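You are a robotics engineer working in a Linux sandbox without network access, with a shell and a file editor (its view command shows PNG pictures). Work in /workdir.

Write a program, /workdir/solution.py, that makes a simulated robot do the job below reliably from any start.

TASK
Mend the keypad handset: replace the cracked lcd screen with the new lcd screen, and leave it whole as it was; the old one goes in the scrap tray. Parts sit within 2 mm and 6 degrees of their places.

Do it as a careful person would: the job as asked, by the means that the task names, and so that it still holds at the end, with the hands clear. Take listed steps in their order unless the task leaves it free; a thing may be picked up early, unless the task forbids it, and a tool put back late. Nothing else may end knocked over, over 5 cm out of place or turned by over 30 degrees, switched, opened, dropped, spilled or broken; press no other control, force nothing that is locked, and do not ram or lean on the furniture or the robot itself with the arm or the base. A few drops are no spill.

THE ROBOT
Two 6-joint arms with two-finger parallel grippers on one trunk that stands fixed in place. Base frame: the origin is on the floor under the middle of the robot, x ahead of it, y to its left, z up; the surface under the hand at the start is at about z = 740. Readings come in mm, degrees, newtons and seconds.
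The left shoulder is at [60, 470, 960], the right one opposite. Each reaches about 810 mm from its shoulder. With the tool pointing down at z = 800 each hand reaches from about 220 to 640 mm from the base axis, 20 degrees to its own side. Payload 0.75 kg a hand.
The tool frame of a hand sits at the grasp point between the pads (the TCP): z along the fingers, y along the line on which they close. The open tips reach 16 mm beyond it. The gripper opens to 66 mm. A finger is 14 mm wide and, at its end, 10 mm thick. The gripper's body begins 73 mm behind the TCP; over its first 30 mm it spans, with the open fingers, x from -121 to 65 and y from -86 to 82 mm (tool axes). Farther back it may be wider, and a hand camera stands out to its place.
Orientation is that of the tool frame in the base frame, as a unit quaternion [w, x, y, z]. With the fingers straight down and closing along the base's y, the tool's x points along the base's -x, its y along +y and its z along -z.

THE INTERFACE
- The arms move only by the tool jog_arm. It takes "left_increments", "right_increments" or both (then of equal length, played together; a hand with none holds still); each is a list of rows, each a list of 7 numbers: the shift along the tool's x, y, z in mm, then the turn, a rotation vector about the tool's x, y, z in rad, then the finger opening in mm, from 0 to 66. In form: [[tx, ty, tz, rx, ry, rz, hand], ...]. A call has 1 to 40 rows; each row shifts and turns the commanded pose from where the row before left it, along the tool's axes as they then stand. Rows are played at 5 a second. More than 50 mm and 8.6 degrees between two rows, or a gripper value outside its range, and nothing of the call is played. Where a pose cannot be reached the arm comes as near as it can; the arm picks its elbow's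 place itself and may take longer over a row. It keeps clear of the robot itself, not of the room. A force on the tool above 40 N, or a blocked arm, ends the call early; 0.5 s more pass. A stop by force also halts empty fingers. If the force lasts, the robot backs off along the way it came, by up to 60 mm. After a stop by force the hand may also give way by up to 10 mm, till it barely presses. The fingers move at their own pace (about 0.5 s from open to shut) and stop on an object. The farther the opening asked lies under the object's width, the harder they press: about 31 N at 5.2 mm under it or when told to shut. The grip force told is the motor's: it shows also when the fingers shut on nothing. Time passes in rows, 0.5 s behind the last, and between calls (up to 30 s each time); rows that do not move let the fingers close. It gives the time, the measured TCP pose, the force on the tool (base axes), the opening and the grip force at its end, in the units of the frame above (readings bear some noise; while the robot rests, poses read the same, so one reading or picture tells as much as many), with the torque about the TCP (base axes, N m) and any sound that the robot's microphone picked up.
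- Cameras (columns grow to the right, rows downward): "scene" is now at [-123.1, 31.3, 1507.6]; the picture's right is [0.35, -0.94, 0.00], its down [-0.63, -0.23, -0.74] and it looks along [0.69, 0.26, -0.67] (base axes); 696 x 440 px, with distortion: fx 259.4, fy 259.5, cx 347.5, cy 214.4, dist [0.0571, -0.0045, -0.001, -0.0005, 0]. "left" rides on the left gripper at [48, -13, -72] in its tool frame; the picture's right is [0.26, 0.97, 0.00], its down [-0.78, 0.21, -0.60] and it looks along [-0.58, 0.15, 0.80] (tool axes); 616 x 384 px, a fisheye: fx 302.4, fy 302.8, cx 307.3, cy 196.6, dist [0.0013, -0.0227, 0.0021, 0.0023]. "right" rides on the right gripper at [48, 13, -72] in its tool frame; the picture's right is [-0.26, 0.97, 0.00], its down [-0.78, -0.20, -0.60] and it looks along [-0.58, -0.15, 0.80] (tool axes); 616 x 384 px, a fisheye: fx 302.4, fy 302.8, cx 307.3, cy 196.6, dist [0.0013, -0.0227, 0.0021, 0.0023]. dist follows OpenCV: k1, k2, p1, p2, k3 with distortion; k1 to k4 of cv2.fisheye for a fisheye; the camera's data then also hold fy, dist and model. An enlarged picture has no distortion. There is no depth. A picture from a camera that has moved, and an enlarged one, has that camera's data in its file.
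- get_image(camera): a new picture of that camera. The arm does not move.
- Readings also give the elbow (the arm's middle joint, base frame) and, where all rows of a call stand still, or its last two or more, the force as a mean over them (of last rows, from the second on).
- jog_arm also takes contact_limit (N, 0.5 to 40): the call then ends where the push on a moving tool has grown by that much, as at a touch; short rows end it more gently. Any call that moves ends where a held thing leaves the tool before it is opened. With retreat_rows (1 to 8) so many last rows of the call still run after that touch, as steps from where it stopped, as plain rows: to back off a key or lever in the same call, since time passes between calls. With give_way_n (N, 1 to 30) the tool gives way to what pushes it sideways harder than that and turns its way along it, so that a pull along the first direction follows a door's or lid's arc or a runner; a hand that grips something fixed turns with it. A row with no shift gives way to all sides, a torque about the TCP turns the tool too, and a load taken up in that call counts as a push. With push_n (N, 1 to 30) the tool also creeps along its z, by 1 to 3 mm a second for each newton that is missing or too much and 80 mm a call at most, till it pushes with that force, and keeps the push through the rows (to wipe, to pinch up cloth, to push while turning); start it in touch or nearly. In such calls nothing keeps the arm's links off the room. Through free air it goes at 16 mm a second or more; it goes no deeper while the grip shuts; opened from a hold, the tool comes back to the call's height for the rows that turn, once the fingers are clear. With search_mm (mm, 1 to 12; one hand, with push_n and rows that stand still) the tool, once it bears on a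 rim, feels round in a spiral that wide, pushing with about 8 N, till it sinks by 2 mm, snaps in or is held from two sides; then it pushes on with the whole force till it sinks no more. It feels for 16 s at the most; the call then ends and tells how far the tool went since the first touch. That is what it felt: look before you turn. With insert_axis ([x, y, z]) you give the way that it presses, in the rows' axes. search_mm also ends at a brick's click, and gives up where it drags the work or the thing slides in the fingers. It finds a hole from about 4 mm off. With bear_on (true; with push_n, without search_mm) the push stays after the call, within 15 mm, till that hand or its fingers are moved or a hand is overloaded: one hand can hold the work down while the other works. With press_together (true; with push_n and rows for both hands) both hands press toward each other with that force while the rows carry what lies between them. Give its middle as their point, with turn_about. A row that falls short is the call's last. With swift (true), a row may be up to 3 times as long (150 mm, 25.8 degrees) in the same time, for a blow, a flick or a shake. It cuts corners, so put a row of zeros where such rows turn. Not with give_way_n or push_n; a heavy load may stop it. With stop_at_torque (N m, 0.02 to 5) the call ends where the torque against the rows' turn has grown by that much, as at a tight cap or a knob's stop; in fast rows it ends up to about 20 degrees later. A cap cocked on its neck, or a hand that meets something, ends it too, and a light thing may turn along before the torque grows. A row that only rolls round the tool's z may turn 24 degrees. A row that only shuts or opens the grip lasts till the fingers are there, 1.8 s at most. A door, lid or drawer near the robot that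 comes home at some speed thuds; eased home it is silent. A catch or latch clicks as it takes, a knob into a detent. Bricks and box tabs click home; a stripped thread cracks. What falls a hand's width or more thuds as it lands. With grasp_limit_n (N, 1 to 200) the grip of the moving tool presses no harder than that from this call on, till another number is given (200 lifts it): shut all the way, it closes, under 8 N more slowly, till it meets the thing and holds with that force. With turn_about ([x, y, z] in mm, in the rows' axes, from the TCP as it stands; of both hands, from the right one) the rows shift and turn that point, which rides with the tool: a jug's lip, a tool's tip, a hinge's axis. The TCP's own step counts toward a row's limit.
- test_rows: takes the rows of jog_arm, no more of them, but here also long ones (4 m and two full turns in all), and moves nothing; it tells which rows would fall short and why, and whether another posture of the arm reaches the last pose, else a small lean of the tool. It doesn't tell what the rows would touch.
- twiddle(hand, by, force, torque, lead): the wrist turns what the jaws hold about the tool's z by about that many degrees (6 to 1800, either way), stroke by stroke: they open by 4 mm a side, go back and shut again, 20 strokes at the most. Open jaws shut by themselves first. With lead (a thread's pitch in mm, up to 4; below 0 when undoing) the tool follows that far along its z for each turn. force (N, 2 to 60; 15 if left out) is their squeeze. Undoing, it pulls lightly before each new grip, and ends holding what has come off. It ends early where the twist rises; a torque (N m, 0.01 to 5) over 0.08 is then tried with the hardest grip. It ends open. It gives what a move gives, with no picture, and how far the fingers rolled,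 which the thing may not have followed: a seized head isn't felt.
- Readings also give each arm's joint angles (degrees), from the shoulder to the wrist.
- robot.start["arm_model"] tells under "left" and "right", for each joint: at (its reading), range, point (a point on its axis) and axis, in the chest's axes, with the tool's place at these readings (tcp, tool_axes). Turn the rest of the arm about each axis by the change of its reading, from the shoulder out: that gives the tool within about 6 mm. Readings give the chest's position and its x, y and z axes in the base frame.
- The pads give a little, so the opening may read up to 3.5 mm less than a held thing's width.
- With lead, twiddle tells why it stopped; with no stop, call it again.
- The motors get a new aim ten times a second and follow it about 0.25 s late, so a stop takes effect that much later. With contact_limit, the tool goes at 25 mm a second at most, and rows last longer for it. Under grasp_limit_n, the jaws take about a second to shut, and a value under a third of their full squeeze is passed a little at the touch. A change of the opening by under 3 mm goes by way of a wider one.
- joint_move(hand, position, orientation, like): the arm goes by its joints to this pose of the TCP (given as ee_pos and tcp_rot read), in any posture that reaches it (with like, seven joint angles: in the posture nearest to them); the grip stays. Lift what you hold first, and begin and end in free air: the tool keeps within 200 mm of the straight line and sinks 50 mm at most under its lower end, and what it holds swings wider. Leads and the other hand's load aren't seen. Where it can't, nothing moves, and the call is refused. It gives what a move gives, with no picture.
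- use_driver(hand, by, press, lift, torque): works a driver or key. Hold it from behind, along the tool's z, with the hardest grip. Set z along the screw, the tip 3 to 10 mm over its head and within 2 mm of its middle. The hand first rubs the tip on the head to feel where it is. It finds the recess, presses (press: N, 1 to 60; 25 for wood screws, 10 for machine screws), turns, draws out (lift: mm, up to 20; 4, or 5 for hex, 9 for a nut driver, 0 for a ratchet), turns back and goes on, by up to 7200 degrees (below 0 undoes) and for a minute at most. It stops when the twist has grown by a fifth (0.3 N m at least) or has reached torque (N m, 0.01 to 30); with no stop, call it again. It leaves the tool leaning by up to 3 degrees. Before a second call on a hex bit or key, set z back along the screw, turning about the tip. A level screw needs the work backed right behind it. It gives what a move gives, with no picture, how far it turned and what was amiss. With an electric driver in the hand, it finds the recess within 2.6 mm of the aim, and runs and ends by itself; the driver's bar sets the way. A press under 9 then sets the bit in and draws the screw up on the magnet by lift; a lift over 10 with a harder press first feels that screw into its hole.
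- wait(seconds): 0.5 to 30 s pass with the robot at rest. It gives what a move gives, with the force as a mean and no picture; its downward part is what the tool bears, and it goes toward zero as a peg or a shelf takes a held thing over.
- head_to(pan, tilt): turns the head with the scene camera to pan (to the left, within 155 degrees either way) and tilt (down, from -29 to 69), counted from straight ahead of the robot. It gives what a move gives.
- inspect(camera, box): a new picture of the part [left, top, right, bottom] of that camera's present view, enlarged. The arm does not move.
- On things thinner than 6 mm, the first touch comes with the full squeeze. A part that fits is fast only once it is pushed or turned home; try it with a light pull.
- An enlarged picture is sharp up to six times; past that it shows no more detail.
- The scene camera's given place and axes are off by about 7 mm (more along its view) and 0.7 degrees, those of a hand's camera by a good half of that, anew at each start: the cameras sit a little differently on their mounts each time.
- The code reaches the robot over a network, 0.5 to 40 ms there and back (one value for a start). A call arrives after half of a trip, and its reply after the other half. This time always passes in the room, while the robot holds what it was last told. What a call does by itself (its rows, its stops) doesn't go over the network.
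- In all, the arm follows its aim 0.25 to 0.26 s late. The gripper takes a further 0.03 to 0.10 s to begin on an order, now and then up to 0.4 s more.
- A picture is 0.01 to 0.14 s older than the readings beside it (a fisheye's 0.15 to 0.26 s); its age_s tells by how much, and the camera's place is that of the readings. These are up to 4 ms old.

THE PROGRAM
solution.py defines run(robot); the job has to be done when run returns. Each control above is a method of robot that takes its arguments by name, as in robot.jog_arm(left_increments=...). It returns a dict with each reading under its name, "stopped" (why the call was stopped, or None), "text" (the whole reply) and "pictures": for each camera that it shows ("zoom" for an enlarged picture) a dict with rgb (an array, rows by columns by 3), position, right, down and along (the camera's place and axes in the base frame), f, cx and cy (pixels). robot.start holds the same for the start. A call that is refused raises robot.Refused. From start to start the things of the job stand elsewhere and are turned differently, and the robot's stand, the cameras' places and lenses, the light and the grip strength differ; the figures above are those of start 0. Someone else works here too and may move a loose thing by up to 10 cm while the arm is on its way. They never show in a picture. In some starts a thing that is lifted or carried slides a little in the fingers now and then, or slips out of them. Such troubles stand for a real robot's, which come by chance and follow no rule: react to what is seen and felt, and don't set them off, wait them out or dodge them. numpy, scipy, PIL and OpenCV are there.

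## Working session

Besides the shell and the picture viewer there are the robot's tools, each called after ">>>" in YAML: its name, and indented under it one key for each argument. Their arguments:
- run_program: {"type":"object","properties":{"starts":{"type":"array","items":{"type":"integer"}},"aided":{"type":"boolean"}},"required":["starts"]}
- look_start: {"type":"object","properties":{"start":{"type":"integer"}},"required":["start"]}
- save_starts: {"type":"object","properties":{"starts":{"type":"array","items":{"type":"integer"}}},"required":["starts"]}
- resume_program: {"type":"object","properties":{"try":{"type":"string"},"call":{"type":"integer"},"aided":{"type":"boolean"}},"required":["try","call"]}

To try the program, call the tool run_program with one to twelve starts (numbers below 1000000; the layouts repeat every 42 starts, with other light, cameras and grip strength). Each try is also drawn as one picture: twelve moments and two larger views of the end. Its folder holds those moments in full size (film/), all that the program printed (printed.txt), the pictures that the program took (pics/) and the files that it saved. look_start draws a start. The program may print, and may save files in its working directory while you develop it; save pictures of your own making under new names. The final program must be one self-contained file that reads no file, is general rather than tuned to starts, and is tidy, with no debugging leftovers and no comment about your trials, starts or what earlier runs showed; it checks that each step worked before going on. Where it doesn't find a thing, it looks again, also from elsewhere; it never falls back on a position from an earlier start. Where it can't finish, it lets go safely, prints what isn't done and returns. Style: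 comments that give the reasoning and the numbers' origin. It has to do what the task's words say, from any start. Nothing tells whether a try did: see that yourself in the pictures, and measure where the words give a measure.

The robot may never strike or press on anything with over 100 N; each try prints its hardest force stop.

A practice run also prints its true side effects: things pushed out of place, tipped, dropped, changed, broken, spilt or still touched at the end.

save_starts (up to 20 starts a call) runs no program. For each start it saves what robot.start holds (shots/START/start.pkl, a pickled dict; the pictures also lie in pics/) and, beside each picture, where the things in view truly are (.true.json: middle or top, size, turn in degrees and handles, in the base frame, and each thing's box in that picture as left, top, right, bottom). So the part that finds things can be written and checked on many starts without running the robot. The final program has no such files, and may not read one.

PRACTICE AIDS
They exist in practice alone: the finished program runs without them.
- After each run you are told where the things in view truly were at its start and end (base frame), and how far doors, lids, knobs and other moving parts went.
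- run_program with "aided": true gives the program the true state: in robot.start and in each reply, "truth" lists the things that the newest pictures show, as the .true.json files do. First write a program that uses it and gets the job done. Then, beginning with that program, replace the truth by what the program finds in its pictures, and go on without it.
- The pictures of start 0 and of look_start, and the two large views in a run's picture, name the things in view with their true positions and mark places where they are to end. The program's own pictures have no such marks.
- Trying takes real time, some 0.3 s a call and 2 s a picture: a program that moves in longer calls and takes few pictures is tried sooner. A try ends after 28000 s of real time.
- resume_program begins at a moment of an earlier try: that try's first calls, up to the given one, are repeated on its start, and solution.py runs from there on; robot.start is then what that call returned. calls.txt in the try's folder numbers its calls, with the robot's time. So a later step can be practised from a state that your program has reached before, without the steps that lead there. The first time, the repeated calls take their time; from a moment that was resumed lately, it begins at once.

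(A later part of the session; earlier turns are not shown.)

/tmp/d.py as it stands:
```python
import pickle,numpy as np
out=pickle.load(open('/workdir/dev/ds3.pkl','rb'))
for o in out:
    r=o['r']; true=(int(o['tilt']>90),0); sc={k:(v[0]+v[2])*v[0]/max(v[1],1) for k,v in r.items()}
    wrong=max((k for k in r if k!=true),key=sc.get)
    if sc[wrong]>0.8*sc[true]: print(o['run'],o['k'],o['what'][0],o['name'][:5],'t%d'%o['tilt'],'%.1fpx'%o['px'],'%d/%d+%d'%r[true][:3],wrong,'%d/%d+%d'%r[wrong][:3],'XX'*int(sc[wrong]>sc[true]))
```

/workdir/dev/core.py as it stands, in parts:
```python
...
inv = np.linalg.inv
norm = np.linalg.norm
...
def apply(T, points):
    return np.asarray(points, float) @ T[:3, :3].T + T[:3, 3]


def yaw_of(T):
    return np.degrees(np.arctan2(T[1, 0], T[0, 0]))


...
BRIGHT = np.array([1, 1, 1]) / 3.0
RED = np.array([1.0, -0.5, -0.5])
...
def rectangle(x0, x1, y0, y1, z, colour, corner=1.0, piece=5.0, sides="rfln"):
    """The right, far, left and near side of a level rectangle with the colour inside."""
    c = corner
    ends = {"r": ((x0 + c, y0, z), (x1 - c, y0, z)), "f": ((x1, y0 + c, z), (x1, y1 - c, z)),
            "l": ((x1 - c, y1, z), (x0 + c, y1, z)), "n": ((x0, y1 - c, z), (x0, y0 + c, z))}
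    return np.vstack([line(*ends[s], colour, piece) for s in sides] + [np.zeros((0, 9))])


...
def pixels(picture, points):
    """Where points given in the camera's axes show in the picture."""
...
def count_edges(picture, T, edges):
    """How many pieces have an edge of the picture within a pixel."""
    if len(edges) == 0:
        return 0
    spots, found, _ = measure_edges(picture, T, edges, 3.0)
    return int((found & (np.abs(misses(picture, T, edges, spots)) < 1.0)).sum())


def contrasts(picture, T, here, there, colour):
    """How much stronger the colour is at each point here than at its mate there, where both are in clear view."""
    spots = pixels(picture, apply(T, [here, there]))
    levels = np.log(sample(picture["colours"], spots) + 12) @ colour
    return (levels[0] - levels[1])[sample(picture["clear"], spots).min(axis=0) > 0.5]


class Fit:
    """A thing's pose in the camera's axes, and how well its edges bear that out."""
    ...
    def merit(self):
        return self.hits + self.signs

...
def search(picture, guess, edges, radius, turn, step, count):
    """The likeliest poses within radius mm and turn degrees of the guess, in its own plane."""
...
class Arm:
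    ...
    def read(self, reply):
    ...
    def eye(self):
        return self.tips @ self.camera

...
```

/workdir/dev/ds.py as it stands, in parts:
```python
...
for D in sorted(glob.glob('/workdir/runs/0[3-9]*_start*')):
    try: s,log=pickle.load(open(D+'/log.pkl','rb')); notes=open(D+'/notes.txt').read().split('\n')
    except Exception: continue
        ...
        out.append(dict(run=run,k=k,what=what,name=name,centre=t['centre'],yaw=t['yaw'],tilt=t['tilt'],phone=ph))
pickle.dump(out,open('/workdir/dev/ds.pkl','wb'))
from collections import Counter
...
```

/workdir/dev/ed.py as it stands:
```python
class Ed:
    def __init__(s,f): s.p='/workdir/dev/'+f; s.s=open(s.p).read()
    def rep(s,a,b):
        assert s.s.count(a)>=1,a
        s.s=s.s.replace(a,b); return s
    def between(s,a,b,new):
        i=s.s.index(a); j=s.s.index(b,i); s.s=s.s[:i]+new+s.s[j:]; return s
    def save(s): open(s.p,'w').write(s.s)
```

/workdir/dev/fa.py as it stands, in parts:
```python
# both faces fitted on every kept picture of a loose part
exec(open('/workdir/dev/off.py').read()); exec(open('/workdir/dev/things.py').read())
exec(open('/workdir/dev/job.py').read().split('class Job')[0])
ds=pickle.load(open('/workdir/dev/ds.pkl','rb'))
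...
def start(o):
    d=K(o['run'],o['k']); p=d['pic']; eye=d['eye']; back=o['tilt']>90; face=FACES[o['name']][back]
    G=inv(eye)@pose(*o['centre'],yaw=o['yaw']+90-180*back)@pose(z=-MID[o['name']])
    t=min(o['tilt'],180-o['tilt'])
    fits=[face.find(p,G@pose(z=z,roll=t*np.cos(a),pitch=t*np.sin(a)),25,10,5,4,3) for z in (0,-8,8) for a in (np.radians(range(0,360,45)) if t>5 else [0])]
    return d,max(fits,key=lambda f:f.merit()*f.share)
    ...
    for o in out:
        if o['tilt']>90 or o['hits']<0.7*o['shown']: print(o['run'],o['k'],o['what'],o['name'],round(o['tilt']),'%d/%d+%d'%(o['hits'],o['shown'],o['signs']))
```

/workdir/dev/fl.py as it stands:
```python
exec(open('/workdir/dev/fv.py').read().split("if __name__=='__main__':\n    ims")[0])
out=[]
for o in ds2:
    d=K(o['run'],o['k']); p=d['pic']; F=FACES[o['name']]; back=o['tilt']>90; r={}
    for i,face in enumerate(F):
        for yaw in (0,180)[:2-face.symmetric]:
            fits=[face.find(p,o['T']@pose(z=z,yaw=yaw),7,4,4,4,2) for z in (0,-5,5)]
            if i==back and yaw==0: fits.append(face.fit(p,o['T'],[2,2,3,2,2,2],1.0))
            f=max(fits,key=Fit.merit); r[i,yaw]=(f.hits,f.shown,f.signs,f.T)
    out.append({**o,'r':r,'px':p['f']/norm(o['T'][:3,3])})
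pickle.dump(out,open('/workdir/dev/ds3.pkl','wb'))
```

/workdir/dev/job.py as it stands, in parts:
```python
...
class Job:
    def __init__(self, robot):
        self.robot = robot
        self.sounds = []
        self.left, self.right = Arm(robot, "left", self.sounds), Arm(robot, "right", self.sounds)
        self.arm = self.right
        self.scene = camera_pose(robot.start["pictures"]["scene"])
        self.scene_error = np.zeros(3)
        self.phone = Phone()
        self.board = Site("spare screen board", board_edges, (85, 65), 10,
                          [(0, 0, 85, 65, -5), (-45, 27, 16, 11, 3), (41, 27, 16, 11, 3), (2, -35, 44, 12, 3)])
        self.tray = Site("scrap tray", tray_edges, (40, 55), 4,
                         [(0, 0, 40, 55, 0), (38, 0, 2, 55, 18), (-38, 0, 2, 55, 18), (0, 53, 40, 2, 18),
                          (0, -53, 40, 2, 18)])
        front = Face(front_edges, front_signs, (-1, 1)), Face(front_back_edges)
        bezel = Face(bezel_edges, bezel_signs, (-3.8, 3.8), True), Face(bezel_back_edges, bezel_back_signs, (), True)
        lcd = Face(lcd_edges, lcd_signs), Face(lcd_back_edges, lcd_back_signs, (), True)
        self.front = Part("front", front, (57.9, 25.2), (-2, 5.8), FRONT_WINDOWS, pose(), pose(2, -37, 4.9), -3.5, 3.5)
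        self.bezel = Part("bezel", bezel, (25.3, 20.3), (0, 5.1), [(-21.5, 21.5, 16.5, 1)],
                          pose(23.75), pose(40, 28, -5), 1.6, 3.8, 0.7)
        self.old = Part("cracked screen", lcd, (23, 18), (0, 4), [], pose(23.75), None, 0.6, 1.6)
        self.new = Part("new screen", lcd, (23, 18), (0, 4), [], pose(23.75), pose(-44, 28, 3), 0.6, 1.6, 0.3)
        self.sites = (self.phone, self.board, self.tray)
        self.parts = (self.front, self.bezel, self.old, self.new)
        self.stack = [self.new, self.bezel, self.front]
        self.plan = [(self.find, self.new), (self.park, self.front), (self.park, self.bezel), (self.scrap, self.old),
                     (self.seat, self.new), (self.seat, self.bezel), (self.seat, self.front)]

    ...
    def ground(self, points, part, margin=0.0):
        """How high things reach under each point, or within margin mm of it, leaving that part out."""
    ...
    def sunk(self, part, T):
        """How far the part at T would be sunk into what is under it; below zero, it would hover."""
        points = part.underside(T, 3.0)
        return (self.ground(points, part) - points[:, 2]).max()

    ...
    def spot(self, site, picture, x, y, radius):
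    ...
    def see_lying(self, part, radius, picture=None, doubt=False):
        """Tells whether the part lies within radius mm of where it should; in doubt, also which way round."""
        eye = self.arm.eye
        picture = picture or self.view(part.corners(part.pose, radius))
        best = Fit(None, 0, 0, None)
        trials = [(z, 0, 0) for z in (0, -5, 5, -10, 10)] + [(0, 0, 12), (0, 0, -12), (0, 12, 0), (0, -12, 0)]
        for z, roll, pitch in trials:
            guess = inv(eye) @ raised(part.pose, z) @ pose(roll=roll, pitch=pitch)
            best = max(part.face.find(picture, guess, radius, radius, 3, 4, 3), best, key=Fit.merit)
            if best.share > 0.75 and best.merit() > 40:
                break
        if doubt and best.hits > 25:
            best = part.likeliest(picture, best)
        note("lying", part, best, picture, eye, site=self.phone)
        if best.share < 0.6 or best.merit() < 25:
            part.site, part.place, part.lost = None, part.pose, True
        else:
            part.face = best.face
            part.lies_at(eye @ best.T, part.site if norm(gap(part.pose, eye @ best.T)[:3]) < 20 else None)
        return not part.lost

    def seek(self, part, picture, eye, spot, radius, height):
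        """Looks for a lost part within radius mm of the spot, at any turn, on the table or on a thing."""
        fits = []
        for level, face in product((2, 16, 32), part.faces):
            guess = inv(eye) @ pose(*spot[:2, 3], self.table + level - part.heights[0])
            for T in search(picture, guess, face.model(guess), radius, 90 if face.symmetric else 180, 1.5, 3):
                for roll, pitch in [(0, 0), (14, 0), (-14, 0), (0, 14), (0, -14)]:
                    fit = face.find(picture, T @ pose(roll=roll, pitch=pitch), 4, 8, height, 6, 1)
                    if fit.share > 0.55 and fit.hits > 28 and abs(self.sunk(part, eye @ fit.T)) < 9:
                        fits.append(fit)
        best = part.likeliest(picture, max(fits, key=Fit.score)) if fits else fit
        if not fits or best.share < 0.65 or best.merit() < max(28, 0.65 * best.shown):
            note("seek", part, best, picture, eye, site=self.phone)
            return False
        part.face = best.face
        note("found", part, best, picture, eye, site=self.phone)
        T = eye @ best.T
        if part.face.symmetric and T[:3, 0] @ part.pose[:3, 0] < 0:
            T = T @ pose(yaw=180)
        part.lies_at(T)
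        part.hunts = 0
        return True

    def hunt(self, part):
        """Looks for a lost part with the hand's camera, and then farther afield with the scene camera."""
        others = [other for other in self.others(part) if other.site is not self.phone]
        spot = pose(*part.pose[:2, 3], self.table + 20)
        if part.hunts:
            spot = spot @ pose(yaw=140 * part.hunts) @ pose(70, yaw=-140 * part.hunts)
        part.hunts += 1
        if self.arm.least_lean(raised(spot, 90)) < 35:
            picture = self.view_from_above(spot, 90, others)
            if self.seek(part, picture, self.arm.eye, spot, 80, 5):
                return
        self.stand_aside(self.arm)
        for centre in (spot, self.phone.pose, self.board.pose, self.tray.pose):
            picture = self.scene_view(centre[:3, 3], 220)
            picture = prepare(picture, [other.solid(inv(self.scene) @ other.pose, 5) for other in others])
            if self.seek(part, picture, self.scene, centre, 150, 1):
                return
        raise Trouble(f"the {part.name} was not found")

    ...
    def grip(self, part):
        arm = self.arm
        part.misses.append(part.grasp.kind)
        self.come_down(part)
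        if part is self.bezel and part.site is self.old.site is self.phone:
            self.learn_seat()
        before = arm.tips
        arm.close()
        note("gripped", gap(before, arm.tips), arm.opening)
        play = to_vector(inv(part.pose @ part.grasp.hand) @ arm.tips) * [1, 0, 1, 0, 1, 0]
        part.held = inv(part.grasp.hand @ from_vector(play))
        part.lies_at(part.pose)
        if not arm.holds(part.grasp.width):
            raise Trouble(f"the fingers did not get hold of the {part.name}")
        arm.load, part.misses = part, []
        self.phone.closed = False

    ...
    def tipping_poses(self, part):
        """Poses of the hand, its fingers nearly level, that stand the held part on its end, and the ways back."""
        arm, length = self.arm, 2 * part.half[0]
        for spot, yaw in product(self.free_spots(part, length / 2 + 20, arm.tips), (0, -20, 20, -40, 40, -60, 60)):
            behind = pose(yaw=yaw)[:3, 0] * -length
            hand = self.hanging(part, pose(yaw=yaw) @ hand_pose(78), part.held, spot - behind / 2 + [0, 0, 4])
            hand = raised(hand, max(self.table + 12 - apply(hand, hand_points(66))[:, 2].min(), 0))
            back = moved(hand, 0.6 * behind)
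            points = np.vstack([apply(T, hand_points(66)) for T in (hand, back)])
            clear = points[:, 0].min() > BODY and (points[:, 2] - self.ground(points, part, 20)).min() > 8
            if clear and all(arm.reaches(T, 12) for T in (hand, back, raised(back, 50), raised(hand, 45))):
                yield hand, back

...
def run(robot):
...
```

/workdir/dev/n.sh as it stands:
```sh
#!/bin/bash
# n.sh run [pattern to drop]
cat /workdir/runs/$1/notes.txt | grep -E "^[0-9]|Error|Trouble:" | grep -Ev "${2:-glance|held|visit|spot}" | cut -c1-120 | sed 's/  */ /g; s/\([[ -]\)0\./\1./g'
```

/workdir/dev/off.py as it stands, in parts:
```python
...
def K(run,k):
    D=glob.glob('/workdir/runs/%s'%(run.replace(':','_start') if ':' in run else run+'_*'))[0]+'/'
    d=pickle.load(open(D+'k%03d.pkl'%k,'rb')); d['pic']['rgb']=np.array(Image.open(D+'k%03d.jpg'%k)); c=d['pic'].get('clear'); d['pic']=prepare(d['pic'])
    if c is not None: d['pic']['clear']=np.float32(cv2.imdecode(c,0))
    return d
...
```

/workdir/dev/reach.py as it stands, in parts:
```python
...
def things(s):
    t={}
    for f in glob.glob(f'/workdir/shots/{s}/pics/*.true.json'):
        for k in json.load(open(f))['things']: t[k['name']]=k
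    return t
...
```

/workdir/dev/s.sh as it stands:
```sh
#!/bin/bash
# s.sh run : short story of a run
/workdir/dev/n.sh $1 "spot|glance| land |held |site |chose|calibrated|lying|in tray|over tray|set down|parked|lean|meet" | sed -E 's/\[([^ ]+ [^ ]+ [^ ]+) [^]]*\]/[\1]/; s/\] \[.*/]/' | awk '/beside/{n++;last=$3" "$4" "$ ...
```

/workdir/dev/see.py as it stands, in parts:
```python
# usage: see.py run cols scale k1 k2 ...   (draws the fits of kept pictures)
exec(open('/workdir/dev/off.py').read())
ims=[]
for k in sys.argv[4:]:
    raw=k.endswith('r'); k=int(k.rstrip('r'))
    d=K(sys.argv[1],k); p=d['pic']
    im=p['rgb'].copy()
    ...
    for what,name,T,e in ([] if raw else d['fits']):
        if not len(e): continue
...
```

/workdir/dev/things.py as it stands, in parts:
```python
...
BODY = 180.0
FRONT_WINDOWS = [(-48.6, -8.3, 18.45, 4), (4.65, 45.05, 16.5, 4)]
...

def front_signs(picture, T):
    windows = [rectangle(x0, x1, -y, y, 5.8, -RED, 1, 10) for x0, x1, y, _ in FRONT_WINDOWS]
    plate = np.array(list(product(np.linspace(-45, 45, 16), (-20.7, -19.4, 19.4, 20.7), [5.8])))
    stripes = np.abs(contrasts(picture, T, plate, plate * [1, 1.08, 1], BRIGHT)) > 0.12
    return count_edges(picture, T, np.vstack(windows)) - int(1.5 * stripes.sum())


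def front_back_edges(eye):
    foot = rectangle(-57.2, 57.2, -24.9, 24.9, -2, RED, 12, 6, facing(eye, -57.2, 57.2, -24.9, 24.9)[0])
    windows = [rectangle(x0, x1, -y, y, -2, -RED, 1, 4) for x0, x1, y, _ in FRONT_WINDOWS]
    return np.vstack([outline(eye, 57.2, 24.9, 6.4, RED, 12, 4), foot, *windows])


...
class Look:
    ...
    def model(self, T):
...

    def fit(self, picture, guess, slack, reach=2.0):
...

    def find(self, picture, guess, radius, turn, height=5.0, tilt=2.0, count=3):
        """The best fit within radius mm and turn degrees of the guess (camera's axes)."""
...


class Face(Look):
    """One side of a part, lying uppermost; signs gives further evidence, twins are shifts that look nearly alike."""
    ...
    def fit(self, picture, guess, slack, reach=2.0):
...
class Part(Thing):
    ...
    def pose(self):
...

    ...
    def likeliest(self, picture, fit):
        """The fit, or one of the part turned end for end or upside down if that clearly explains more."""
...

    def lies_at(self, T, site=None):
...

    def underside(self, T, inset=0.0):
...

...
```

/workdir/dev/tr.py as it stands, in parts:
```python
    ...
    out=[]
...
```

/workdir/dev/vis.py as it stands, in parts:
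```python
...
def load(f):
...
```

>>> run_program:
  starts: [85,87,89,91,93,95]
  aided: true

```text
start 85: the program ran to its end; ended at 525 s after 267 calls; force stops 0; side effects: none; picture: runs/042_start85/film.png
truly, at the start (base frame, mm): new lcd screen middle [429.0, -179.0, 755.0], turned -99.0 degrees; keypad phone middle [465.0, -50.0, 767.0], turned -90.0 degrees; keypad middle [437.0, -50.0, 774.0], turned -90.0 degrees; phone front middle [465.0, -50.0, 772.0], turned -90.0 degrees; cracked lcd screen middle [489.0, -50.0, 772.0], turned -90.0 degrees; scrap top [496.0, 109.0, 744.0], turned -61.0 degrees; spare screen board middle [468.0, -214.0, 750.0], turned -99.0 degrees; phone holder middle [465.0, -50.0, 753.0], turned -90.0 degrees; replacement screen middle [405.0, -533.0, 754.0], turned -90.0 degrees; scrap tray middle [496.0, 109.0, 751.0], turned -61.0 degrees; pressure plate middle [565.0, -533.0, 757.0], turned -90.0 degrees; keypad phone leaflet middle [748.0, 3.0, 873.0], turned -90.0 degrees; purple phone middle [405.0, -625.0, 757.0], turned -90.0 degrees
truly, at the end (base frame, mm): new lcd screen middle [489.0, -50.0, 772.0], turned -90.0 degrees; keypad phone middle [465.0, -50.0, 767.0], turned -90.0 degrees; keypad middle [437.0, -50.0, 774.0], turned -90.0 degrees; screen bezel middle [489.0, -50.0, 773.0], turned -90.0 degrees; phone front middle [465.0, -50.0, 772.0], turned -90.0 degrees; cracked lcd screen middle [494.0, 112.0, 746.0], turned -42.0 degrees; scrap top [496.0, 109.0, 744.0], turned -62.0 degrees; spare screen board middle [468.0, -214.0, 750.0], turned -99.0 degrees; replacement screen middle [405.0, -533.0, 754.0], turned -90.0 degrees; folded blue t-shirt middle [505.0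, 546.0, 769.0], turned -89.0 degrees; folded blue t-shirt middle [511.0, 538.0, 749.0], turned -91.0 degrees; scrap tray middle [496.0, 109.0, 751.0], turned -62.0 degrees; purple phone middle [405.0, -625.0, 757.0], turned -90.0 degrees; pressure plate middle [565.0, -533.0, 757.0], turned -90.0 degrees; phone holder middle [465.0, -50.0, 753.0], turned -90.0 degrees; phone board middle [485.0, -625.0, 746.0], turned -90.0 degrees
calls 267 downs 3 stirs 3 lands 16 ['30   TROUBLE drop (injected)', '104   TROUBLE drop (injected)']

start 87: the program ran to its end; ended at 623 s after 348 calls; force stops 0; side effects: none; picture: runs/042_start87/film.png
truly, at the start (base frame, mm): new lcd screen middle [408.0, -206.0, 755.0], turned -91.0 degrees; keypad phone middle [465.0, -100.0, 767.0], turned -90.0 degrees; keypad middle [437.0, -100.0, 774.0], turned -90.0 degrees; phone front middle [465.0, -100.0, 772.0], turned -90.0 degrees; cracked lcd screen middle [489.0, -100.0, 772.0], turned -90.0 degrees; scrap top [402.0, 105.0, 744.0], turned -87.0 degrees; scrap tray middle [402.0, 105.0, 751.0], turned -87.0 degrees; spare screen board middle [451.0, -235.0, 750.0], turned -91.0 degrees; phone holder middle [465.0, -100.0, 753.0], turned -90.0 degrees
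truly, at the end (base frame, mm): new lcd screen middle [489.0, -100.0, 772.0], turned -90.0 degrees; keypad phone middle [465.0, -100.0, 767.0], turned -90.0 degrees; keypad middle [437.0, -100.0, 774.0], turned -90.0 degrees; screen bezel middle [489.0, -100.0, 773.0], turned -90.0 degrees; phone front middle [465.0, -100.0, 772.0], turned -90.0 degrees; cracked lcd screen middle [400.0, 78.0, 746.0], turned -101.0 degrees; scrap top [402.0, 105.0, 744.0], turned -87.0 degrees; spare screen board middle [451.0, -236.0, 750.0], turned -91.0 degrees; folded blue t-shirt middle [505.0, 496.0, 769.0], turned -89.0 degrees; folded blue t-shirt middle [511.0, 488.0, 749.0], turned -91.0 degrees; scrap tray middle [402.0, 105.0, 751.0], turned -87.0 degrees; replacement screen middle [405.0, -583.0, 754.0], turned -90.0 degrees; phone holder middle [465.0, -100.0, 753.0], turned -90.0 degrees; purple phone middle [405.0, -675.0, 757.0], turned -90.0 degrees; pressure plate middle [565.0, -583.0, 757.0], turned -90.0 degrees
calls 348 downs 4 stirs 3 lands 28 ['70   TROUBLE drop (injected)', '120   TROUBLE drop (injected)', '164   TROUBLE drop (injected)', '181   TROUBLE the new screen was not found', '197   TROUBLE the new screen was not found']

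start 89: the program ran to its end; ended at 637 s after 349 calls; force stops 0; side effects: none; picture: runs/042_start89/film.png
truly, at the start (base frame, mm): new lcd screen middle [374.0, -130.0, 755.0], turned -70.0 degrees; keypad middle [337.0, 50.0, 774.0], turned -90.0 degrees; phone front middle [365.0, 50.0, 772.0], turned -90.0 degrees; cracked lcd screen middle [389.0, 50.0, 772.0], turned -90.0 degrees; scrap top [365.0, 198.0, 744.0], turned -130.0 degrees; spare screen board middle [425.0, -141.0, 750.0], turned -70.0 degrees; phone holder middle [365.0, 50.0, 753.0], turned -90.0 degrees; scrap tray middle [365.0, 198.0, 751.0], turned -130.0 degrees; keypad phone leaflet middle [676.0, 100.0, 873.0], turned -85.0 degrees; replacement screen middle [305.0, -433.0, 754.0], turned -90.0 degrees; pressure plate middle [465.0, -433.0, 757.0], turned -90.0 degrees
truly, at the end (base frame, mm): new lcd screen middle [389.0, 50.0, 772.0], turned -90.0 degrees; keypad phone middle [365.0, 50.0, 767.0], turned -90.0 degrees; keypad middle [337.0, 50.0, 774.0], turned -90.0 degrees; screen bezel middle [389.0, 50.0, 773.0], turned -90.0 degrees; phone front middle [365.0, 50.0, 772.0], turned -90.0 degrees; cracked lcd screen middle [363.0, 202.0, 746.0], turned 143.0 degrees; scrap top [365.0, 198.0, 744.0], turned -130.0 degrees; replacement screen middle [305.0, -433.0, 754.0], turned -90.0 degrees; scrap tray middle [365.0, 198.0, 751.0], turned -130.0 degrees; pressure plate middle [465.0, -433.0, 757.0], turned -90.0 degrees; purple phone middle [305.0, -525.0, 757.0], turned -90.0 degrees; phone board middle [385.0, -525.0, 746.0], turned -90.0 degrees; spare screen board middle [425.0, -142.0, 750.0], turned -70.0 degrees; foam pad middle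 [465.0, -525.0, 755.0], turned -90.0 degrees; phone holder middle [365.0, 50.0, 753.0], turned -90.0 degrees; bed pad middle [305.0, -617.0, 755.0], turned -90.0 degrees
calls 349 downs 3 stirs 2 lands 26 ['33   TROUBLE drop (injected)', '94   TROUBLE drop (injected)', '128   TROUBLE drop (injected)', '210   TROUBLE drop (injected)', '305   TROUBLE drop (injected)', '340   TROUBLE the front is not fast in its seat']

start 91: the program ran to its end; ended at 580 s after 320 calls; force stops 0; side effects: none; picture: runs/042_start91/film.png
truly, at the start (base frame, mm): new lcd screen middle [393.0, -171.0, 755.0], turned -79.0 degrees; keypad middle [387.0, 0.0, 774.0], turned -90.0 degrees; phone front middle [415.0, 0.0, 772.0], turned -90.0 degrees; cracked lcd screen middle [439.0, 0.0, 772.0], turned -90.0 degrees; scrap top [361.0, 173.0, 744.0], turned -92.0 degrees; scrap tray middle [361.0, 173.0, 751.0], turned -92.0 degrees; phone holder middle [415.0, 0.0, 753.0], turned -90.0 degrees; spare screen board middle [442.0, -190.0, 750.0], turned -79.0 degrees
truly, at the end (base frame, mm): new lcd screen middle [439.0, 0.0, 772.0], turned -90.0 degrees; keypad phone middle [415.0, 0.0, 767.0], turned -90.0 degrees; keypad middle [387.0, 0.0, 774.0], turned -90.0 degrees; screen bezel middle [439.0, 0.0, 773.0], turned -90.0 degrees; phone front middle [415.0, 0.0, 772.0], turned -90.0 degrees; cracked lcd screen middle [368.0, 150.0, 746.0], turned -111.0 degrees; scrap top [361.0, 173.0, 744.0], turned -92.0 degrees; replacement screen middle [355.0, -483.0, 754.0], turned -90.0 degrees; scrap tray middle [361.0, 173.0, 751.0], turned -92.0 degrees; spare screen board middle [442.0, -190.0, 750.0], turned -79.0 degrees; purple phone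 middle [355.0, -575.0, 757.0], turned -90.0 degrees; pressure plate middle [515.0, -483.0, 757.0], turned -90.0 degrees; phone board middle [435.0, -575.0, 746.0], turned -90.0 degrees; folded blue t-shirt middle [455.0, 596.0, 769.0], turned -89.0 degrees; folded blue t-shirt middle [461.0, 588.0, 749.0], turned -91.0 degrees; foam pad middle [515.0, -575.0, 755.0], turned -90.0 degrees
calls 320 downs 4 stirs 4 lands 27 ['59   TROUBLE drop (injected)', '115   TROUBLE drop (injected)', '145   TROUBLE drop (injected)', '218   TROUBLE drop (injected)']

start 93: the program ran to its end; ended at 717 s after 404 calls; force stops 0; side effects: none; picture: runs/042_start93/film.png
truly, at the start (base frame, mm): new lcd screen middle [322.0, -175.0, 755.0], turned -81.0 degrees; keypad phone middle [365.0, 0.0, 767.0], turned -90.0 degrees; keypad middle [337.0, 0.0, 774.0], turned -90.0 degrees; phone front middle [365.0, 0.0, 772.0], turned -90.0 degrees; cracked lcd screen middle [389.0, 0.0, 772.0], turned -90.0 degrees; scrap top [316.0, 140.0, 744.0], turned -112.0 degrees; scrap tray middle [316.0, 140.0, 751.0], turned -112.0 degrees; phone holder middle [365.0, 0.0, 753.0], turned -90.0 degrees; spare screen board middle [370.0, -195.0, 750.0], turned -81.0 degrees; keypad phone leaflet middle [636.0, -29.0, 873.0], turned -105.0 degrees
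truly, at the end (base frame, mm): new lcd screen middle [389.0, 0.0, 772.0], turned -90.0 degrees; keypad phone middle [365.0, 0.0, 767.0], turned -90.0 degrees; keypad middle [337.0, 0.0, 774.0], turned -90.0 degrees; screen bezel middle [389.0, 0.0, 773.0], turned -90.0 degrees; phone front middle [365.0, 0.0, 772.0], turned -90.0 degrees; cracked lcd screen middle [314.0, 136.0, 746.0], turned -146.0 degrees; scrap top [316.0, 140.0, 744.0], turned -112.0 degrees; replacement screen middle [305.0, -483.0, 754.0], turned -90.0 degrees; spare screen board middle [370.0, -195.0, 750.0], turned -81.0 degrees; scrap tray middle [316.0, 140.0, 751.0], turned -112.0 degrees; pressure plate middle [465.0, -483.0, 757.0], turned -90.0 degrees; purple phone middle [305.0, -575.0, 757.0], turned -90.0 degrees; folded blue t-shirt middle [405.0, 596.0, 769.0], turned -89.0 degrees; phone board middle [385.0, -575.0, 746.0], turned -90.0 degrees; folded blue t-shirt middle [411.0, 588.0, 749.0], turned -91.0 degrees; foam pad middle [465.0, -575.0, 755.0], turned -90.0 degrees
calls 404 downs 4 stirs 4 lands 25 ['33   TROUBLE drop (injected)', '49   TROUBLE the fingers do not get down beside the front', '94   TROUBLE drop (injected)', '126   TROUBLE drop (injected)', '146   TROUBLE the left arm was stopped: stopped in row 6 (left hand): the held thing left ', '195   TROUBLE drop (injected)', '267   TROUBLE drop (injected)', '357   TROUBLE drop (injected)']

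start 95: the program ran to its end; ended at 834 s after 450 calls; force stops 0; side effects: none; picture: runs/042_start95/film.png
truly, at the start (base frame, mm): new lcd screen middle [497.0, -239.0, 755.0], turned -62.0 degrees; keypad middle [437.0, -50.0, 774.0], turned -90.0 degrees; phone front middle [465.0, -50.0, 772.0], turned -90.0 degrees; cracked lcd screen middle [489.0, -50.0, 772.0], turned -90.0 degrees; scrap top [500.0, 115.0, 744.0], turned -102.0 degrees; scrap tray middle [500.0, 115.0, 751.0], turned -102.0 degrees; phone holder middle [465.0, -50.0, 753.0], turned -90.0 degrees; spare screen board middle [549.0, -243.0, 750.0], turned -62.0 degrees
truly, at the end (base frame, mm): new lcd screen middle [489.0, -50.0, 772.0], turned -90.0 degrees; keypad phone middle [465.0, -50.0, 767.0], turned -90.0 degrees; keypad middle [437.0, -50.0, 774.0], turned -90.0 degrees; screen bezel middle [489.0, -50.0, 773.0], turned -90.0 degrees; phone front middle [465.0, -50.0, 772.0], turned -90.0 degrees; cracked lcd screen middle [494.0, 116.0, 746.0], turned -35.0 degrees; scrap top [500.0, 115.0, 744.0], turned -102.0 degrees; replacement screen middle [405.0, -533.0, 754.0], turned -90.0 degrees; spare screen board middle [549.0, -243.0, 750.0], turned -62.0 degrees; folded blue t-shirt middle [505.0, 546.0, 769.0], turned -89.0 degrees; folded blue t-shirt middle [511.0, 538.0, 749.0], turned -91.0 degrees; scrap tray middle [500.0, 115.0, 751.0], turned -102.0 degrees; purple phone middle [405.0, -625.0, 757.0], turned -90.0 degrees; phone holder middle [465.0, -50.0, 753.0], turned -90.0 degrees; pressure plate middle [565.0, -533.0, 757.0], turned -90.0 degrees; phone board middle [485.0, -625.0, 746.0], turned -90.0 degrees
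calls 450 downs 5 stirs 6 lands 33 ['62   TROUBLE drop (injected)', '86   TROUBLE drop (injected)', '145   TROUBLE drop (injected)', '163   TROUBLE the fingers do not get down beside the new screen', '176   TROUBLE the fingers do not get down beside the new screen', '234   TROUBLE the right arm was stopped: stopped in row 6 (right hand): the held thing lef', '253   TROUBLE the right arm was stopped: stopped in row 8 (right hand): the held thing lef', '305   TROUBLE the right arm was stopped: stopped in row 9 (right hand): the held thing lef']
```

```bash
cd /workdir; dev/n.sh 042_start87 "glance|held|visit|spot| land |beside|site" | awk '$1>=160 && $1<=235' | cut -c1-110; echo; dev/s.sh 042_start89 | tail -3; echo; dev/s.sh 042_start95 | tail -9; python3 dev/tr.py 042:87 160 215 new
```

```text
163 DROP new screen
164 TROUBLE drop (injected)
164 ===== seat new screen
170 k43 seek new screen(BACK) 30/52+0 [-57.65 -46.01 -25.03 13.75 -.90 -1.40]
175 k44 seek new screen(BACK) 37/52+-10 [-76.16 -21.13 2.39 -3.14 1.73 -1.14]
177 k45 seek new screen(BACK) 36/52+-4 [-82.94 -15.45 1.93 -9.90 5.87 -91.89]
179 k46 seek new screen(BACK) 35/52+-12 [-81.34 -17.60 3.52 7.42 -5.50 -88.79]
181 k47 seek new screen(BACK) 29/52+0 [-56.08 237.86 -14.97 -.74 -2.53 -88.71]
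181 TROUBLE the new screen was not found
181 ===== seat new screen
186 k48 seek new screen(BACK) 33/52+-2 [20.93 6.27 1.42 3.92 -13.58 3.20]
191 k49 seek new screen(BACK) 36/52+-5 [-82.22 20.11 1.44 7.48 7.83 89.00]
193 k50 seek new screen(BACK) 36/52+-4 [-83.01 -15.55 1.98 -10.05 5.82 -91.97]
195 k51 seek new screen(BACK) 35/52+-3 [-84.88 -18.47 -2.45 3.86 -1.98 -89.92]
197 k52 seek new screen(BACK) 30/52+0 [-60.59 242.76 -14.26 .94 3.38 3.28]
197 TROUBLE the new screen was not found
197 ===== seat new screen
202 k53 found new screen 52/61+6 [-11.53 -51.56 -24.62 30.72 .46 -.65]
202 chose right (90, 0) 4 [.70 3.10] False 60
204 k54 lying new screen 68/68+6 [-20.51 -44.93 -21.37 31.96 4.10 1.50]
204 chose right (90, 0) 14 [2.10 11.00] False 69
206 k55 lying new screen 68/68+6 [-20.06 -42.87 -20.22 32.68 3.81 2.27]
206 chose right (90, 0) 4 [.70 3.10] False 60
209 k56 lying new screen 64/68+6 [-18.31 -44.20 -21.09 32.22 4.02 1.59]
212 k57 lying new screen 64/68+6 [-17.60 -44.42 -20.87 32.27 4.06 1.54]
214 gripped [-.40 -.03 -.75 -.46 .02 .05] 44.9
216 set aside [-101.79 103.21 -29.00 -.00 .00 .00]
225 set down [1.11 -.32 .46 -.01 -.13 -.05]
228 chose right (0, 0) 8 [1.00 .00] True 4
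231 k59 lying new screen 71/71+6 [-99.58 101.77 -29.95 -.01 -.78 -.34]
231 chose right (0, 0) 8 [1.00 .00] True -4
234 k60 lying new screen 67/71+6 [-99.95 102.27 -29.38 -.02 -.68 -.22]

273 seat front: 9x[.62 .05 .28] gripped [-.15 -.27 -.11] 49.5 DROP front TROUBLE drop (injected)
305 seat front: k77 found front 83/93+18 [80.81 -219.08 -14.12] 1x[.30 .46 .12] gripped [1.00 .12 .30] 49.4 down [-.24 -.23 -.09] at [.01 -.54 2.29] 1.4 r-.8 snap S at [.19 -.13 .12] 1.5 r-.2 TROUBLE the front is not fast in its seat
340 seat front:

127 seat new: 1x[.21 .18 .49] gripped [-.96 -.74 .08] 35.0 DROP new screen TROUBLE drop (injected)
145 seat new: k34 found new screen 46/51+6 [10.60 -71.58 -31.69] 3xthe fingers do
163 seat new: 3xthe fingers do
176 seat new: 1x[-.34 .36 -.21] gripped [.84 .60 .40] 34.8 down [-.18 .05 .16] at [-.19 .14 .63] .6 r-.2
204 seat bezel: 1x[-.57 .08 -.88] gripped [1.56 -1.14 .10] 39.9 at [-.13 -.05 2.07] 4.4 r0.1
234 seat bezel: k59 found bezel 63/67+14 [24.79 3.42 3.02] 1x[1.12 -.60 -.08] gripped [.19 .67 -.52] 39.9
253 seat bezel: k64 seek bezel(BACK) 51/85+-1 [-26.99 .79 2.47] k65 seek bezel 47/67+-12 [26.37 -3.34 -2.59] k66 seek bezel(BACK) 52/85+0 [-35.46 -.49 -3.86] k67 found bezel 41/55+18 [29.12 -51.99 -27.35] 1x[-1.42 .33 -.06] gripped [.21 .95 .81] 49.6 set aside [-58.56 -93.56 -29.00] 1x[-.11 .51 -.01] gripped [.64 -.61 -.10] 39.5
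305 seat bezel: k75 seek bezel(BACK) 50/85+-2 [-27.65 -2.96 3.41] k76 seek bezel(BACK) 54/85+-14 [21.82 -3.00 1.47] k77 seek bezel(BACK) 51/85+1 [-34.95 -.48 -4.49] k78 found bezel 42/55+15 [16.28 -53.89 -22.89] 1x[-.36 .09 -.05] gripped [.54 .41 .11] 49.8 set aside [-58.56 -93.56 -29.00] 1x[-.79 .19 .74] gripped [.67 .05 -.30] 39.3 down [.01 .96 1.02] at [.46 1.22 3.53] 2.4 r0.4 N at [-.58 -.75 3.14] 2.3 r0.6 N at [.92 .39 2.13] 2.3 r0.3 N at [.54 .19 1.01] 2.3 r0.5 snap N pop at [.50 .32 .23] 2.3 r0.7 N at [.74 -.04 -.22] 2.3 r1.3 down [-.23 -.17 .37] at [-.26 -.55 2.69] 2.1 r1.4 S at [.62 .12 1.60] 2.0 r1.4 snap S at [.24 -.05 -.20] 2.3 r1.4
397 seat front: 3x[.54 -.24 -.06] gripped [.21 -.58 .11] 49.2 down [.38 -.65 -.05] at [.39 -.38 2.31] -4.0 r-1.2 S at [.59 .32 1.68] -4.0 r-1.3 S at [.88 .17 1.19] -4.1 r-1.3 N at [.56 .37 1.58] -4.0 r-1.4 S at [.96 .34 1.64] -4.1 r-1.3 down [.48 .19 -.28] at [.55 .12 2.25] -4.1 r-1.2 snap S at [.79 .00 -.05] -3.8 r-1.9
160  new lcd scre [409, -205, 767] y-91 t2 [765, 770]
161  new lcd scre [410, -206, 778] y-91 t1 [776, 781]
162  new lcd scre [410, -206, 797] y-92 t1 [795, 800]
163  new lcd scre [454, -154, 751] y-90 t32 [740, 763]
213  new lcd scre [453, -153, 751] y-90 t32 [740, 763]
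214  new lcd scre [454, -153, 751] y-90 t32 [740, 763]
215  new lcd scre [452, -153, 761] y-90 t32 [750, 772]
```

```bash
cd /workdir; dev/n.sh 042_start89 "visit|spot| land |beside|site" | awk '$1>=335' | cut -c1-110; python3 dev/see.py 042:87 3 0.6 43 44 48 49 53 54
```

```text
336 k84 held front 53/61+16 [-.02 .03 -.05 .60 -.09 -.02]
336 k84 glance phone holder 23/23+120 [368.38 43.73 767.54 -.02 -.10 -3.69]
336 at [.19 -.13 .12 .11 .07 .04] 1.5 r-.2
340 k85 glance phone holder 88/112+135 [367.75 43.83 767.21 -.00 .20 -3.51]
340 k85 lying front 60/71+17 [.07 -.14 -.51 -1.58 .07 -.05]
340 TROUBLE the front is not fast in its seat
340 ===== seat front
343 chose right (0, 0) 22 [.20 .00] True 10
345 k86 lying front 58/61+16 [-.25 -.14 .59 .47 -.23 -.03]
345 chose right (0, 0) 20 [.00 .00] True 8
346 k87 glance phone holder 86/98+135 [368.36 43.48 767.41 .13 -.16 -3.59]
346 k87 lying front 56/71+18 [-.86 .01 .23 .31 -.07 .06]
```

View /tmp/m.png

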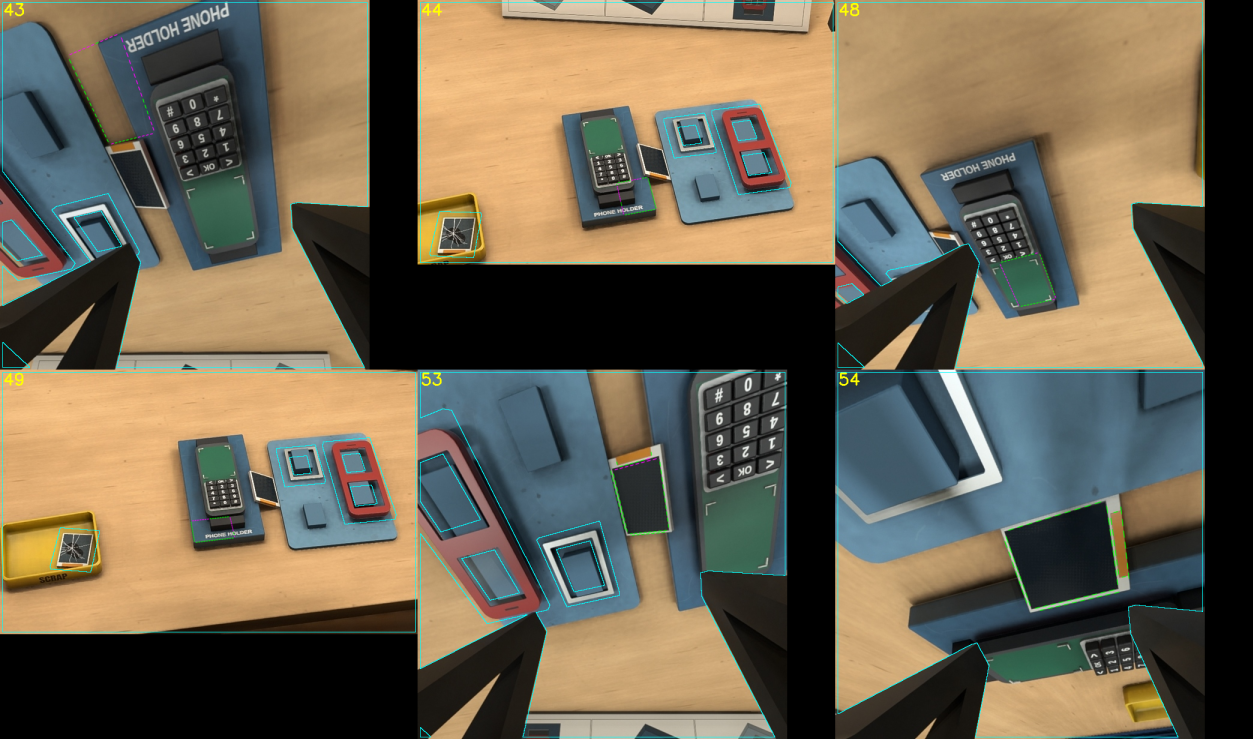

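```bash
cd /workdir; python3 dev/ds.py; cat > dev/sk.py <<'E'
# seek on kept pictures
import time
exec(open('/workdir/dev/off.py').read()); exec(open('/workdir/dev/things.py').read()); exec(open('/workdir/dev/job.py').read())
ds=pickle.load(open('/workdir/dev/ds.pkl','rb'))
class R:
    def __init__(s,run):
        D=glob.glob('/workdir/runs/%s'%run.replace(':','_start'))[0]; s.start=pickle.load(open(D+'/log.pkl','rb'))[0]
        s.start['pictures']=pickle.load(open(glob.glob('/workdir/shots/*/start.pkl')[0],'rb'))['pictures']
L=[]
def note(*w,**k): L.append(w)
sel=[o for o in ds if o['what'] in('seek','found') and eval(sys.argv[1])]
for o in sel:
    job=Job(R(o['run'])); d=K(o['run'],o['k']); p=d['pic']; eye=d['eye']
    job.phone.pose=pose(*o['phone'][:2],770); job.sunk=lambda part,T: np.clip(740-part.underside(T)[:,2].min(),-40,99)*(0.2 if 740<part.underside(T)[:,2].min() else .8)
    part=next(q for q in job.parts if q.name==o['name']); part.lies_at(pose())
    scene=norm(eye[:3,3]-o['centre'])>500
    ray=eye[:3,:3]@[(p['rgb'].shape[1]/2-p['cx'])/p['f'],(p['rgb'].shape[0]/2-p['cy'])/p['f'],1]; c=eye[:3,3]+ray*(755-eye[2,3])/ray[2]
    uv=pixels(p,apply(inv(eye),o['centre'])); vis=0<uv[0]<p['rgb'].shape[1] and 0<uv[1]<p['rgb'].shape[0] and p['clear'][int(uv[1]),int(uv[0])]>0
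    t=time.time(); ok=job.seek(part,p,eye,pose(*c),150 if scene else 90,1 if scene else 5); f=L[-1][2]
    off=norm(part.pose[:2,3]-o['centre'][:2]) if ok else -1
    good=ok and off<25 and part.flipped==(o['tilt']>90) and (part.face.symmetric or abs((yaw_of(part.pose)-o['yaw']-90+180*part.flipped+180)%360-180)<30)
    if not good or '-v' in sys.argv: print('ok ' if good else 'WRONG' if ok else 'miss',o['run'],o['k'],o['name'][:5],'t%d'%o['tilt'],'scene'*int(scene),'vis'*int(vis),'d%d'%norm(c[:2]-o['centre'][:2]),'%d/%d+%d'%(f.hits,f.shown,f.signs),'%.0fs'%(time.time()-t),flush=True)
print(len(sel))
E
python3 - <<'E'
import sys; sys.path.insert(0,'dev')
from ed import Ed
j=Ed('job.py')
j.between('    def seek','    def hunt','''    def seek(self, part, picture, eye, spot, radius, height):
        """Looks for a lost part within radius mm of the spot, at any turn, lying on or leaning against anything."""
        places = []
        for level, face in product((2, 16, 32), part.faces):
            guess = inv(eye) @ pose(*spot[:2, 3], self.table + level - part.heights[0])
            places += [(face, T) for T in
                       search(picture, guess, face.model(guess), radius, 90 if face.symmetric else 180, 1.5, 4)]
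        best = Fit(pose(z=100), 0, 0, None)
        for tilt in (0, 14, 28):
            tilts = {(tilt, 0), (-tilt, 0), (0, tilt), (0, -tilt)}
            fits = [face.find(picture, T @ pose(roll=roll, pitch=pitch), 4 + tilt / 4, 8 + tilt / 3, height, 6, 1)
                    for (face, T), (roll, pitch) in product(places, tilts)]
            fits = [fit for fit in fits if fit.hits > 28 and abs(self.sunk(part, eye @ fit.T)) < 9]
            if fits:
                best = max(best, part.likeliest(picture, max(fits, key=Fit.score)), key=Fit.score)
            if best.merit() > 0.9 * best.shown:
                break
        if best.share < 0.65 or best.merit() < max(28, 0.7 * best.shown):
            note("seek", part, best, picture, eye, site=self.phone)
            return False
        note("found", part, best, picture, eye, site=self.phone)
        T = eye @ best.T
        if best.face.symmetric and T[:3, 0] @ part.pose[:3, 0] < 0:
            T = T @ pose(yaw=180)
        part.face, part.hunts = best.face, 0
        part.lies_at(T)
        return True

''').save()
E
(python3 dev/sk.py "o['run']>='042'" -v > /tmp/a.txt &  python3 dev/sk.py "o['run']<'042'" > /tmp/b.txt; wait); cat /tmp/a.txt /tmp/b.txt
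```

```text
345 Counter({('bezel', False, False): 115, ('bezel', True, False): 48, ('new s', False, False): 35, ('crack', False, False): 31, ('front', False, False): 24, ('front', False, True): 22, ('new s', True, False): 18, ('crack', True, False): 14, ('bezel', False, True): 12, ('front', True, False): 8, ('front', True, True): 7, ('crack', True, True): 6, ('crack', False, True): 3, ('bezel', True, True): 2})
ok  042:85 8 front t172  vis d46 103/122+0 13s
ok  042:85 25 crack t0 scene vis d62 57/61+6 1s
ok  042:85 58 front t0  vis d38 83/97+21 3s
ok  042:87 22 bezel t0  vis d89 39/39+21 2s
ok  042:87 33 crack t0 scene vis d51 60/61+6 1s
WRONG 042:87 43 new s t32  vis d31 46/61+-3 5s
ok  042:87 44 new s t32 scene vis d52 49/61+6 4s
ok  042:87 53 new s t32  vis d48 61/61+6 5s
ok  042:89 9 front t21  vis d101 79/89+21 7s
ok  042:89 26 bezel t9  vis d69 55/55+31 2s
miss 042:89 33 crack t180   d114 30/71+-9 5s
ok  042:89 34 crack t180 scene vis d134 52/52+0 1s
ok  042:89 51 bezel t0  vis d51 55/55+48 1s
ok  042:89 77 front t0  vis d57 82/93+18 3s
ok  042:91 16 bezel t7  vis d97 31/31+18 5s
ok  042:91 27 crack t0  vis d45 61/61+6 1s
ok  042:91 34 new s t0  vis d44 61/61+6 1s
ok  042:91 50 bezel t18  vis d76 38/38+34 5s
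ok  042:91 51 bezel t18 scene vis d72 55/55+13 2s
ok  042:93 9 front t5  vis d71 74/79+17 4s
ok  042:93 23 bezel t0  vis d53 67/67+9 2s
ok  042:93 29 crack t3  vis d74 44/45+6 1s
ok  042:93 34 crack t3  vis d21 71/71+6 1s
ok  042:93 44 new s t0  vis d34 56/61+6 1s
ok  042:93 61 bezel t0  vis d35 67/67+16 2s
ok  042:93 84 front t19  vis d51 82/93+14 7s
ok  042:95 18 bezel t0  vis d86 55/55+21 1s
ok  042:95 23 crack t0 scene vis d62 49/61+6 1s
ok  042:95 34 new s t0  vis d41 46/51+6 1s
ok  042:95 59 bezel t6  vis d34 63/67+14 1s
ok  042:95 64 bezel t31  vis d28 55/55+33 8s
WRONG 042:95 65 bezel t31 scene vis d43 65/85+-1 6s
miss 042:95 67 bezel t31 scene vis d174 34/86+5 6s
WRONG 042:95 75 bezel t28  vis d28 62/86+-1 8s
miss 042:95 76 bezel t28 scene vis d76 56/85+-2 8s
miss 042:95 78 bezel t28 scene vis d175 34/86+5 7s
36
miss 038:94 29 new s t0   d122 34/52+0 5s
miss 039:89 8 front t20  vis d104 38/62+13 11s
miss 039:89 58 bezel t22   d38 57/85+-2 8s
miss 039:89 60 bezel t22   d47 53/86+-3 8s
miss 039:89 67 bezel t22   d91 47/85+4 9s
miss 039:91 60 bezel t18  vis d131 55/86+-3 7s
WRONG 039:91 87 bezel t18  vis d123 61/86+2 7s
67
```

```bash
cd /workdir; python3 - <<'E'
import sys; sys.path.insert(0,'dev')
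from ed import Ed
t=Ed('things.py')
t.between('def front_signs','def front_back_edges','''def front_stripes(picture, T, z):
    """The front's face is plain beside the windows; its back has rails and walls there."""
    plate = np.array(list(product(np.linspace(-45, 45, 16), (-20.7, -19.4, 19.4, 20.7), [z])))
    return int((np.abs(contrasts(picture, T, plate, plate * [1, 1.08, 1], BRIGHT)) > 0.12).sum())


def front_signs(picture, T):
    windows = [rectangle(x0, x1, -y, y, 5.8, -RED, 1, 10) for x0, x1, y, _ in FRONT_WINDOWS]
    return count_edges(picture, T, np.vstack(windows)) - front_stripes(picture, T, 5.8)


def front_back_signs(picture, T):
    return front_stripes(picture, T, 2.0) // 2


''').save()
j=Ed('job.py').rep('max(28, 0.7 * best.shown)','max(28, 0.8 * best.shown)').rep('Face(front_back_edges)','Face(front_back_edges, front_back_signs)')
j.rep('part.face, part.hunts = best.face, 0','part.face = best.face').rep('arm.load, part.misses = part, []','arm.load, part.misses, part.hunts = part, [], 0')
j.rep('''            clear = points[:, 0].min() > BODY and (points[:, 2] - self.ground(points, part, 20)).min() > 8
            if clear and all''','''            inside = points[:, 0].min() > BODY and np.abs(points[:, 1] - self.phone.pose[1, 3]).max() < 430
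            clear = inside and (points[:, 2] - self.ground(points, part, 20)).min() > 8
            if clear and all''').save()
Ed('fa.py').rep('Face(front_back_edges)','Face(front_back_edges, front_back_signs)').save()
E
(python3 dev/sk.py "o['name']=='front'" -v > /tmp/a.txt &  python3 dev/fl.py; python3 /tmp/d.py > /tmp/b.txt; wait); cat /tmp/a.txt /tmp/b.txt; python3 dev/see.py 042:95 3 0.6 64 75 76 56 57 58
```

```text
ok  039:85 10 front t172  vis d49 100/122+16 5s
miss 039:89 8 front t20  vis d104 45/61+1 20s
ok  039:89 21 front t180  vis d65 92/120+28 5s
ok  039:93 9 front t18  vis d47 72/81+21 5s
ok  039:93 69 front t29  vis d36 88/93+18 15s
ok  039:93 75 front t180  vis d24 95/122+15 4s
ok  039:93 79 front t180  vis d24 108/130+24 5s
ok  041:0 28 front t180  vis d35 114/124+19 5s
ok  041:1 30 front t180  vis d25 95/124+18 5s
ok  042:85 8 front t172  vis d46 102/122+16 5s
ok  042:85 58 front t0  vis d38 83/97+22 5s
ok  042:89 9 front t21  vis d101 75/85+21 4s
ok  042:89 77 front t0  vis d57 82/93+19 4s
ok  042:93 9 front t5  vis d71 74/79+17 5s
ok  042:93 84 front t19  vis d51 82/93+17 9s
15
036:42 46 f bezel t0 2.1px 52/67+11 (1, 0) 67/85+-14 
038:88 42 l new s t0 3.7px 31/38+-3 (0, 180) 31/42+-6 
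039:89 8 f front t20 2.0px 70/80+21 (1, 0) 68/85+12 
039:95 104 l bezel t5 6.7px 37/67+-19 (1, 0) 40/95+0 XX
039:95 213 f bezel t5 2.2px 56/67+18 (1, 0) 70/85+2 
041:0 24 s front t180 3.0px 84/114+18 (0, 0) 83/88+-14 
```

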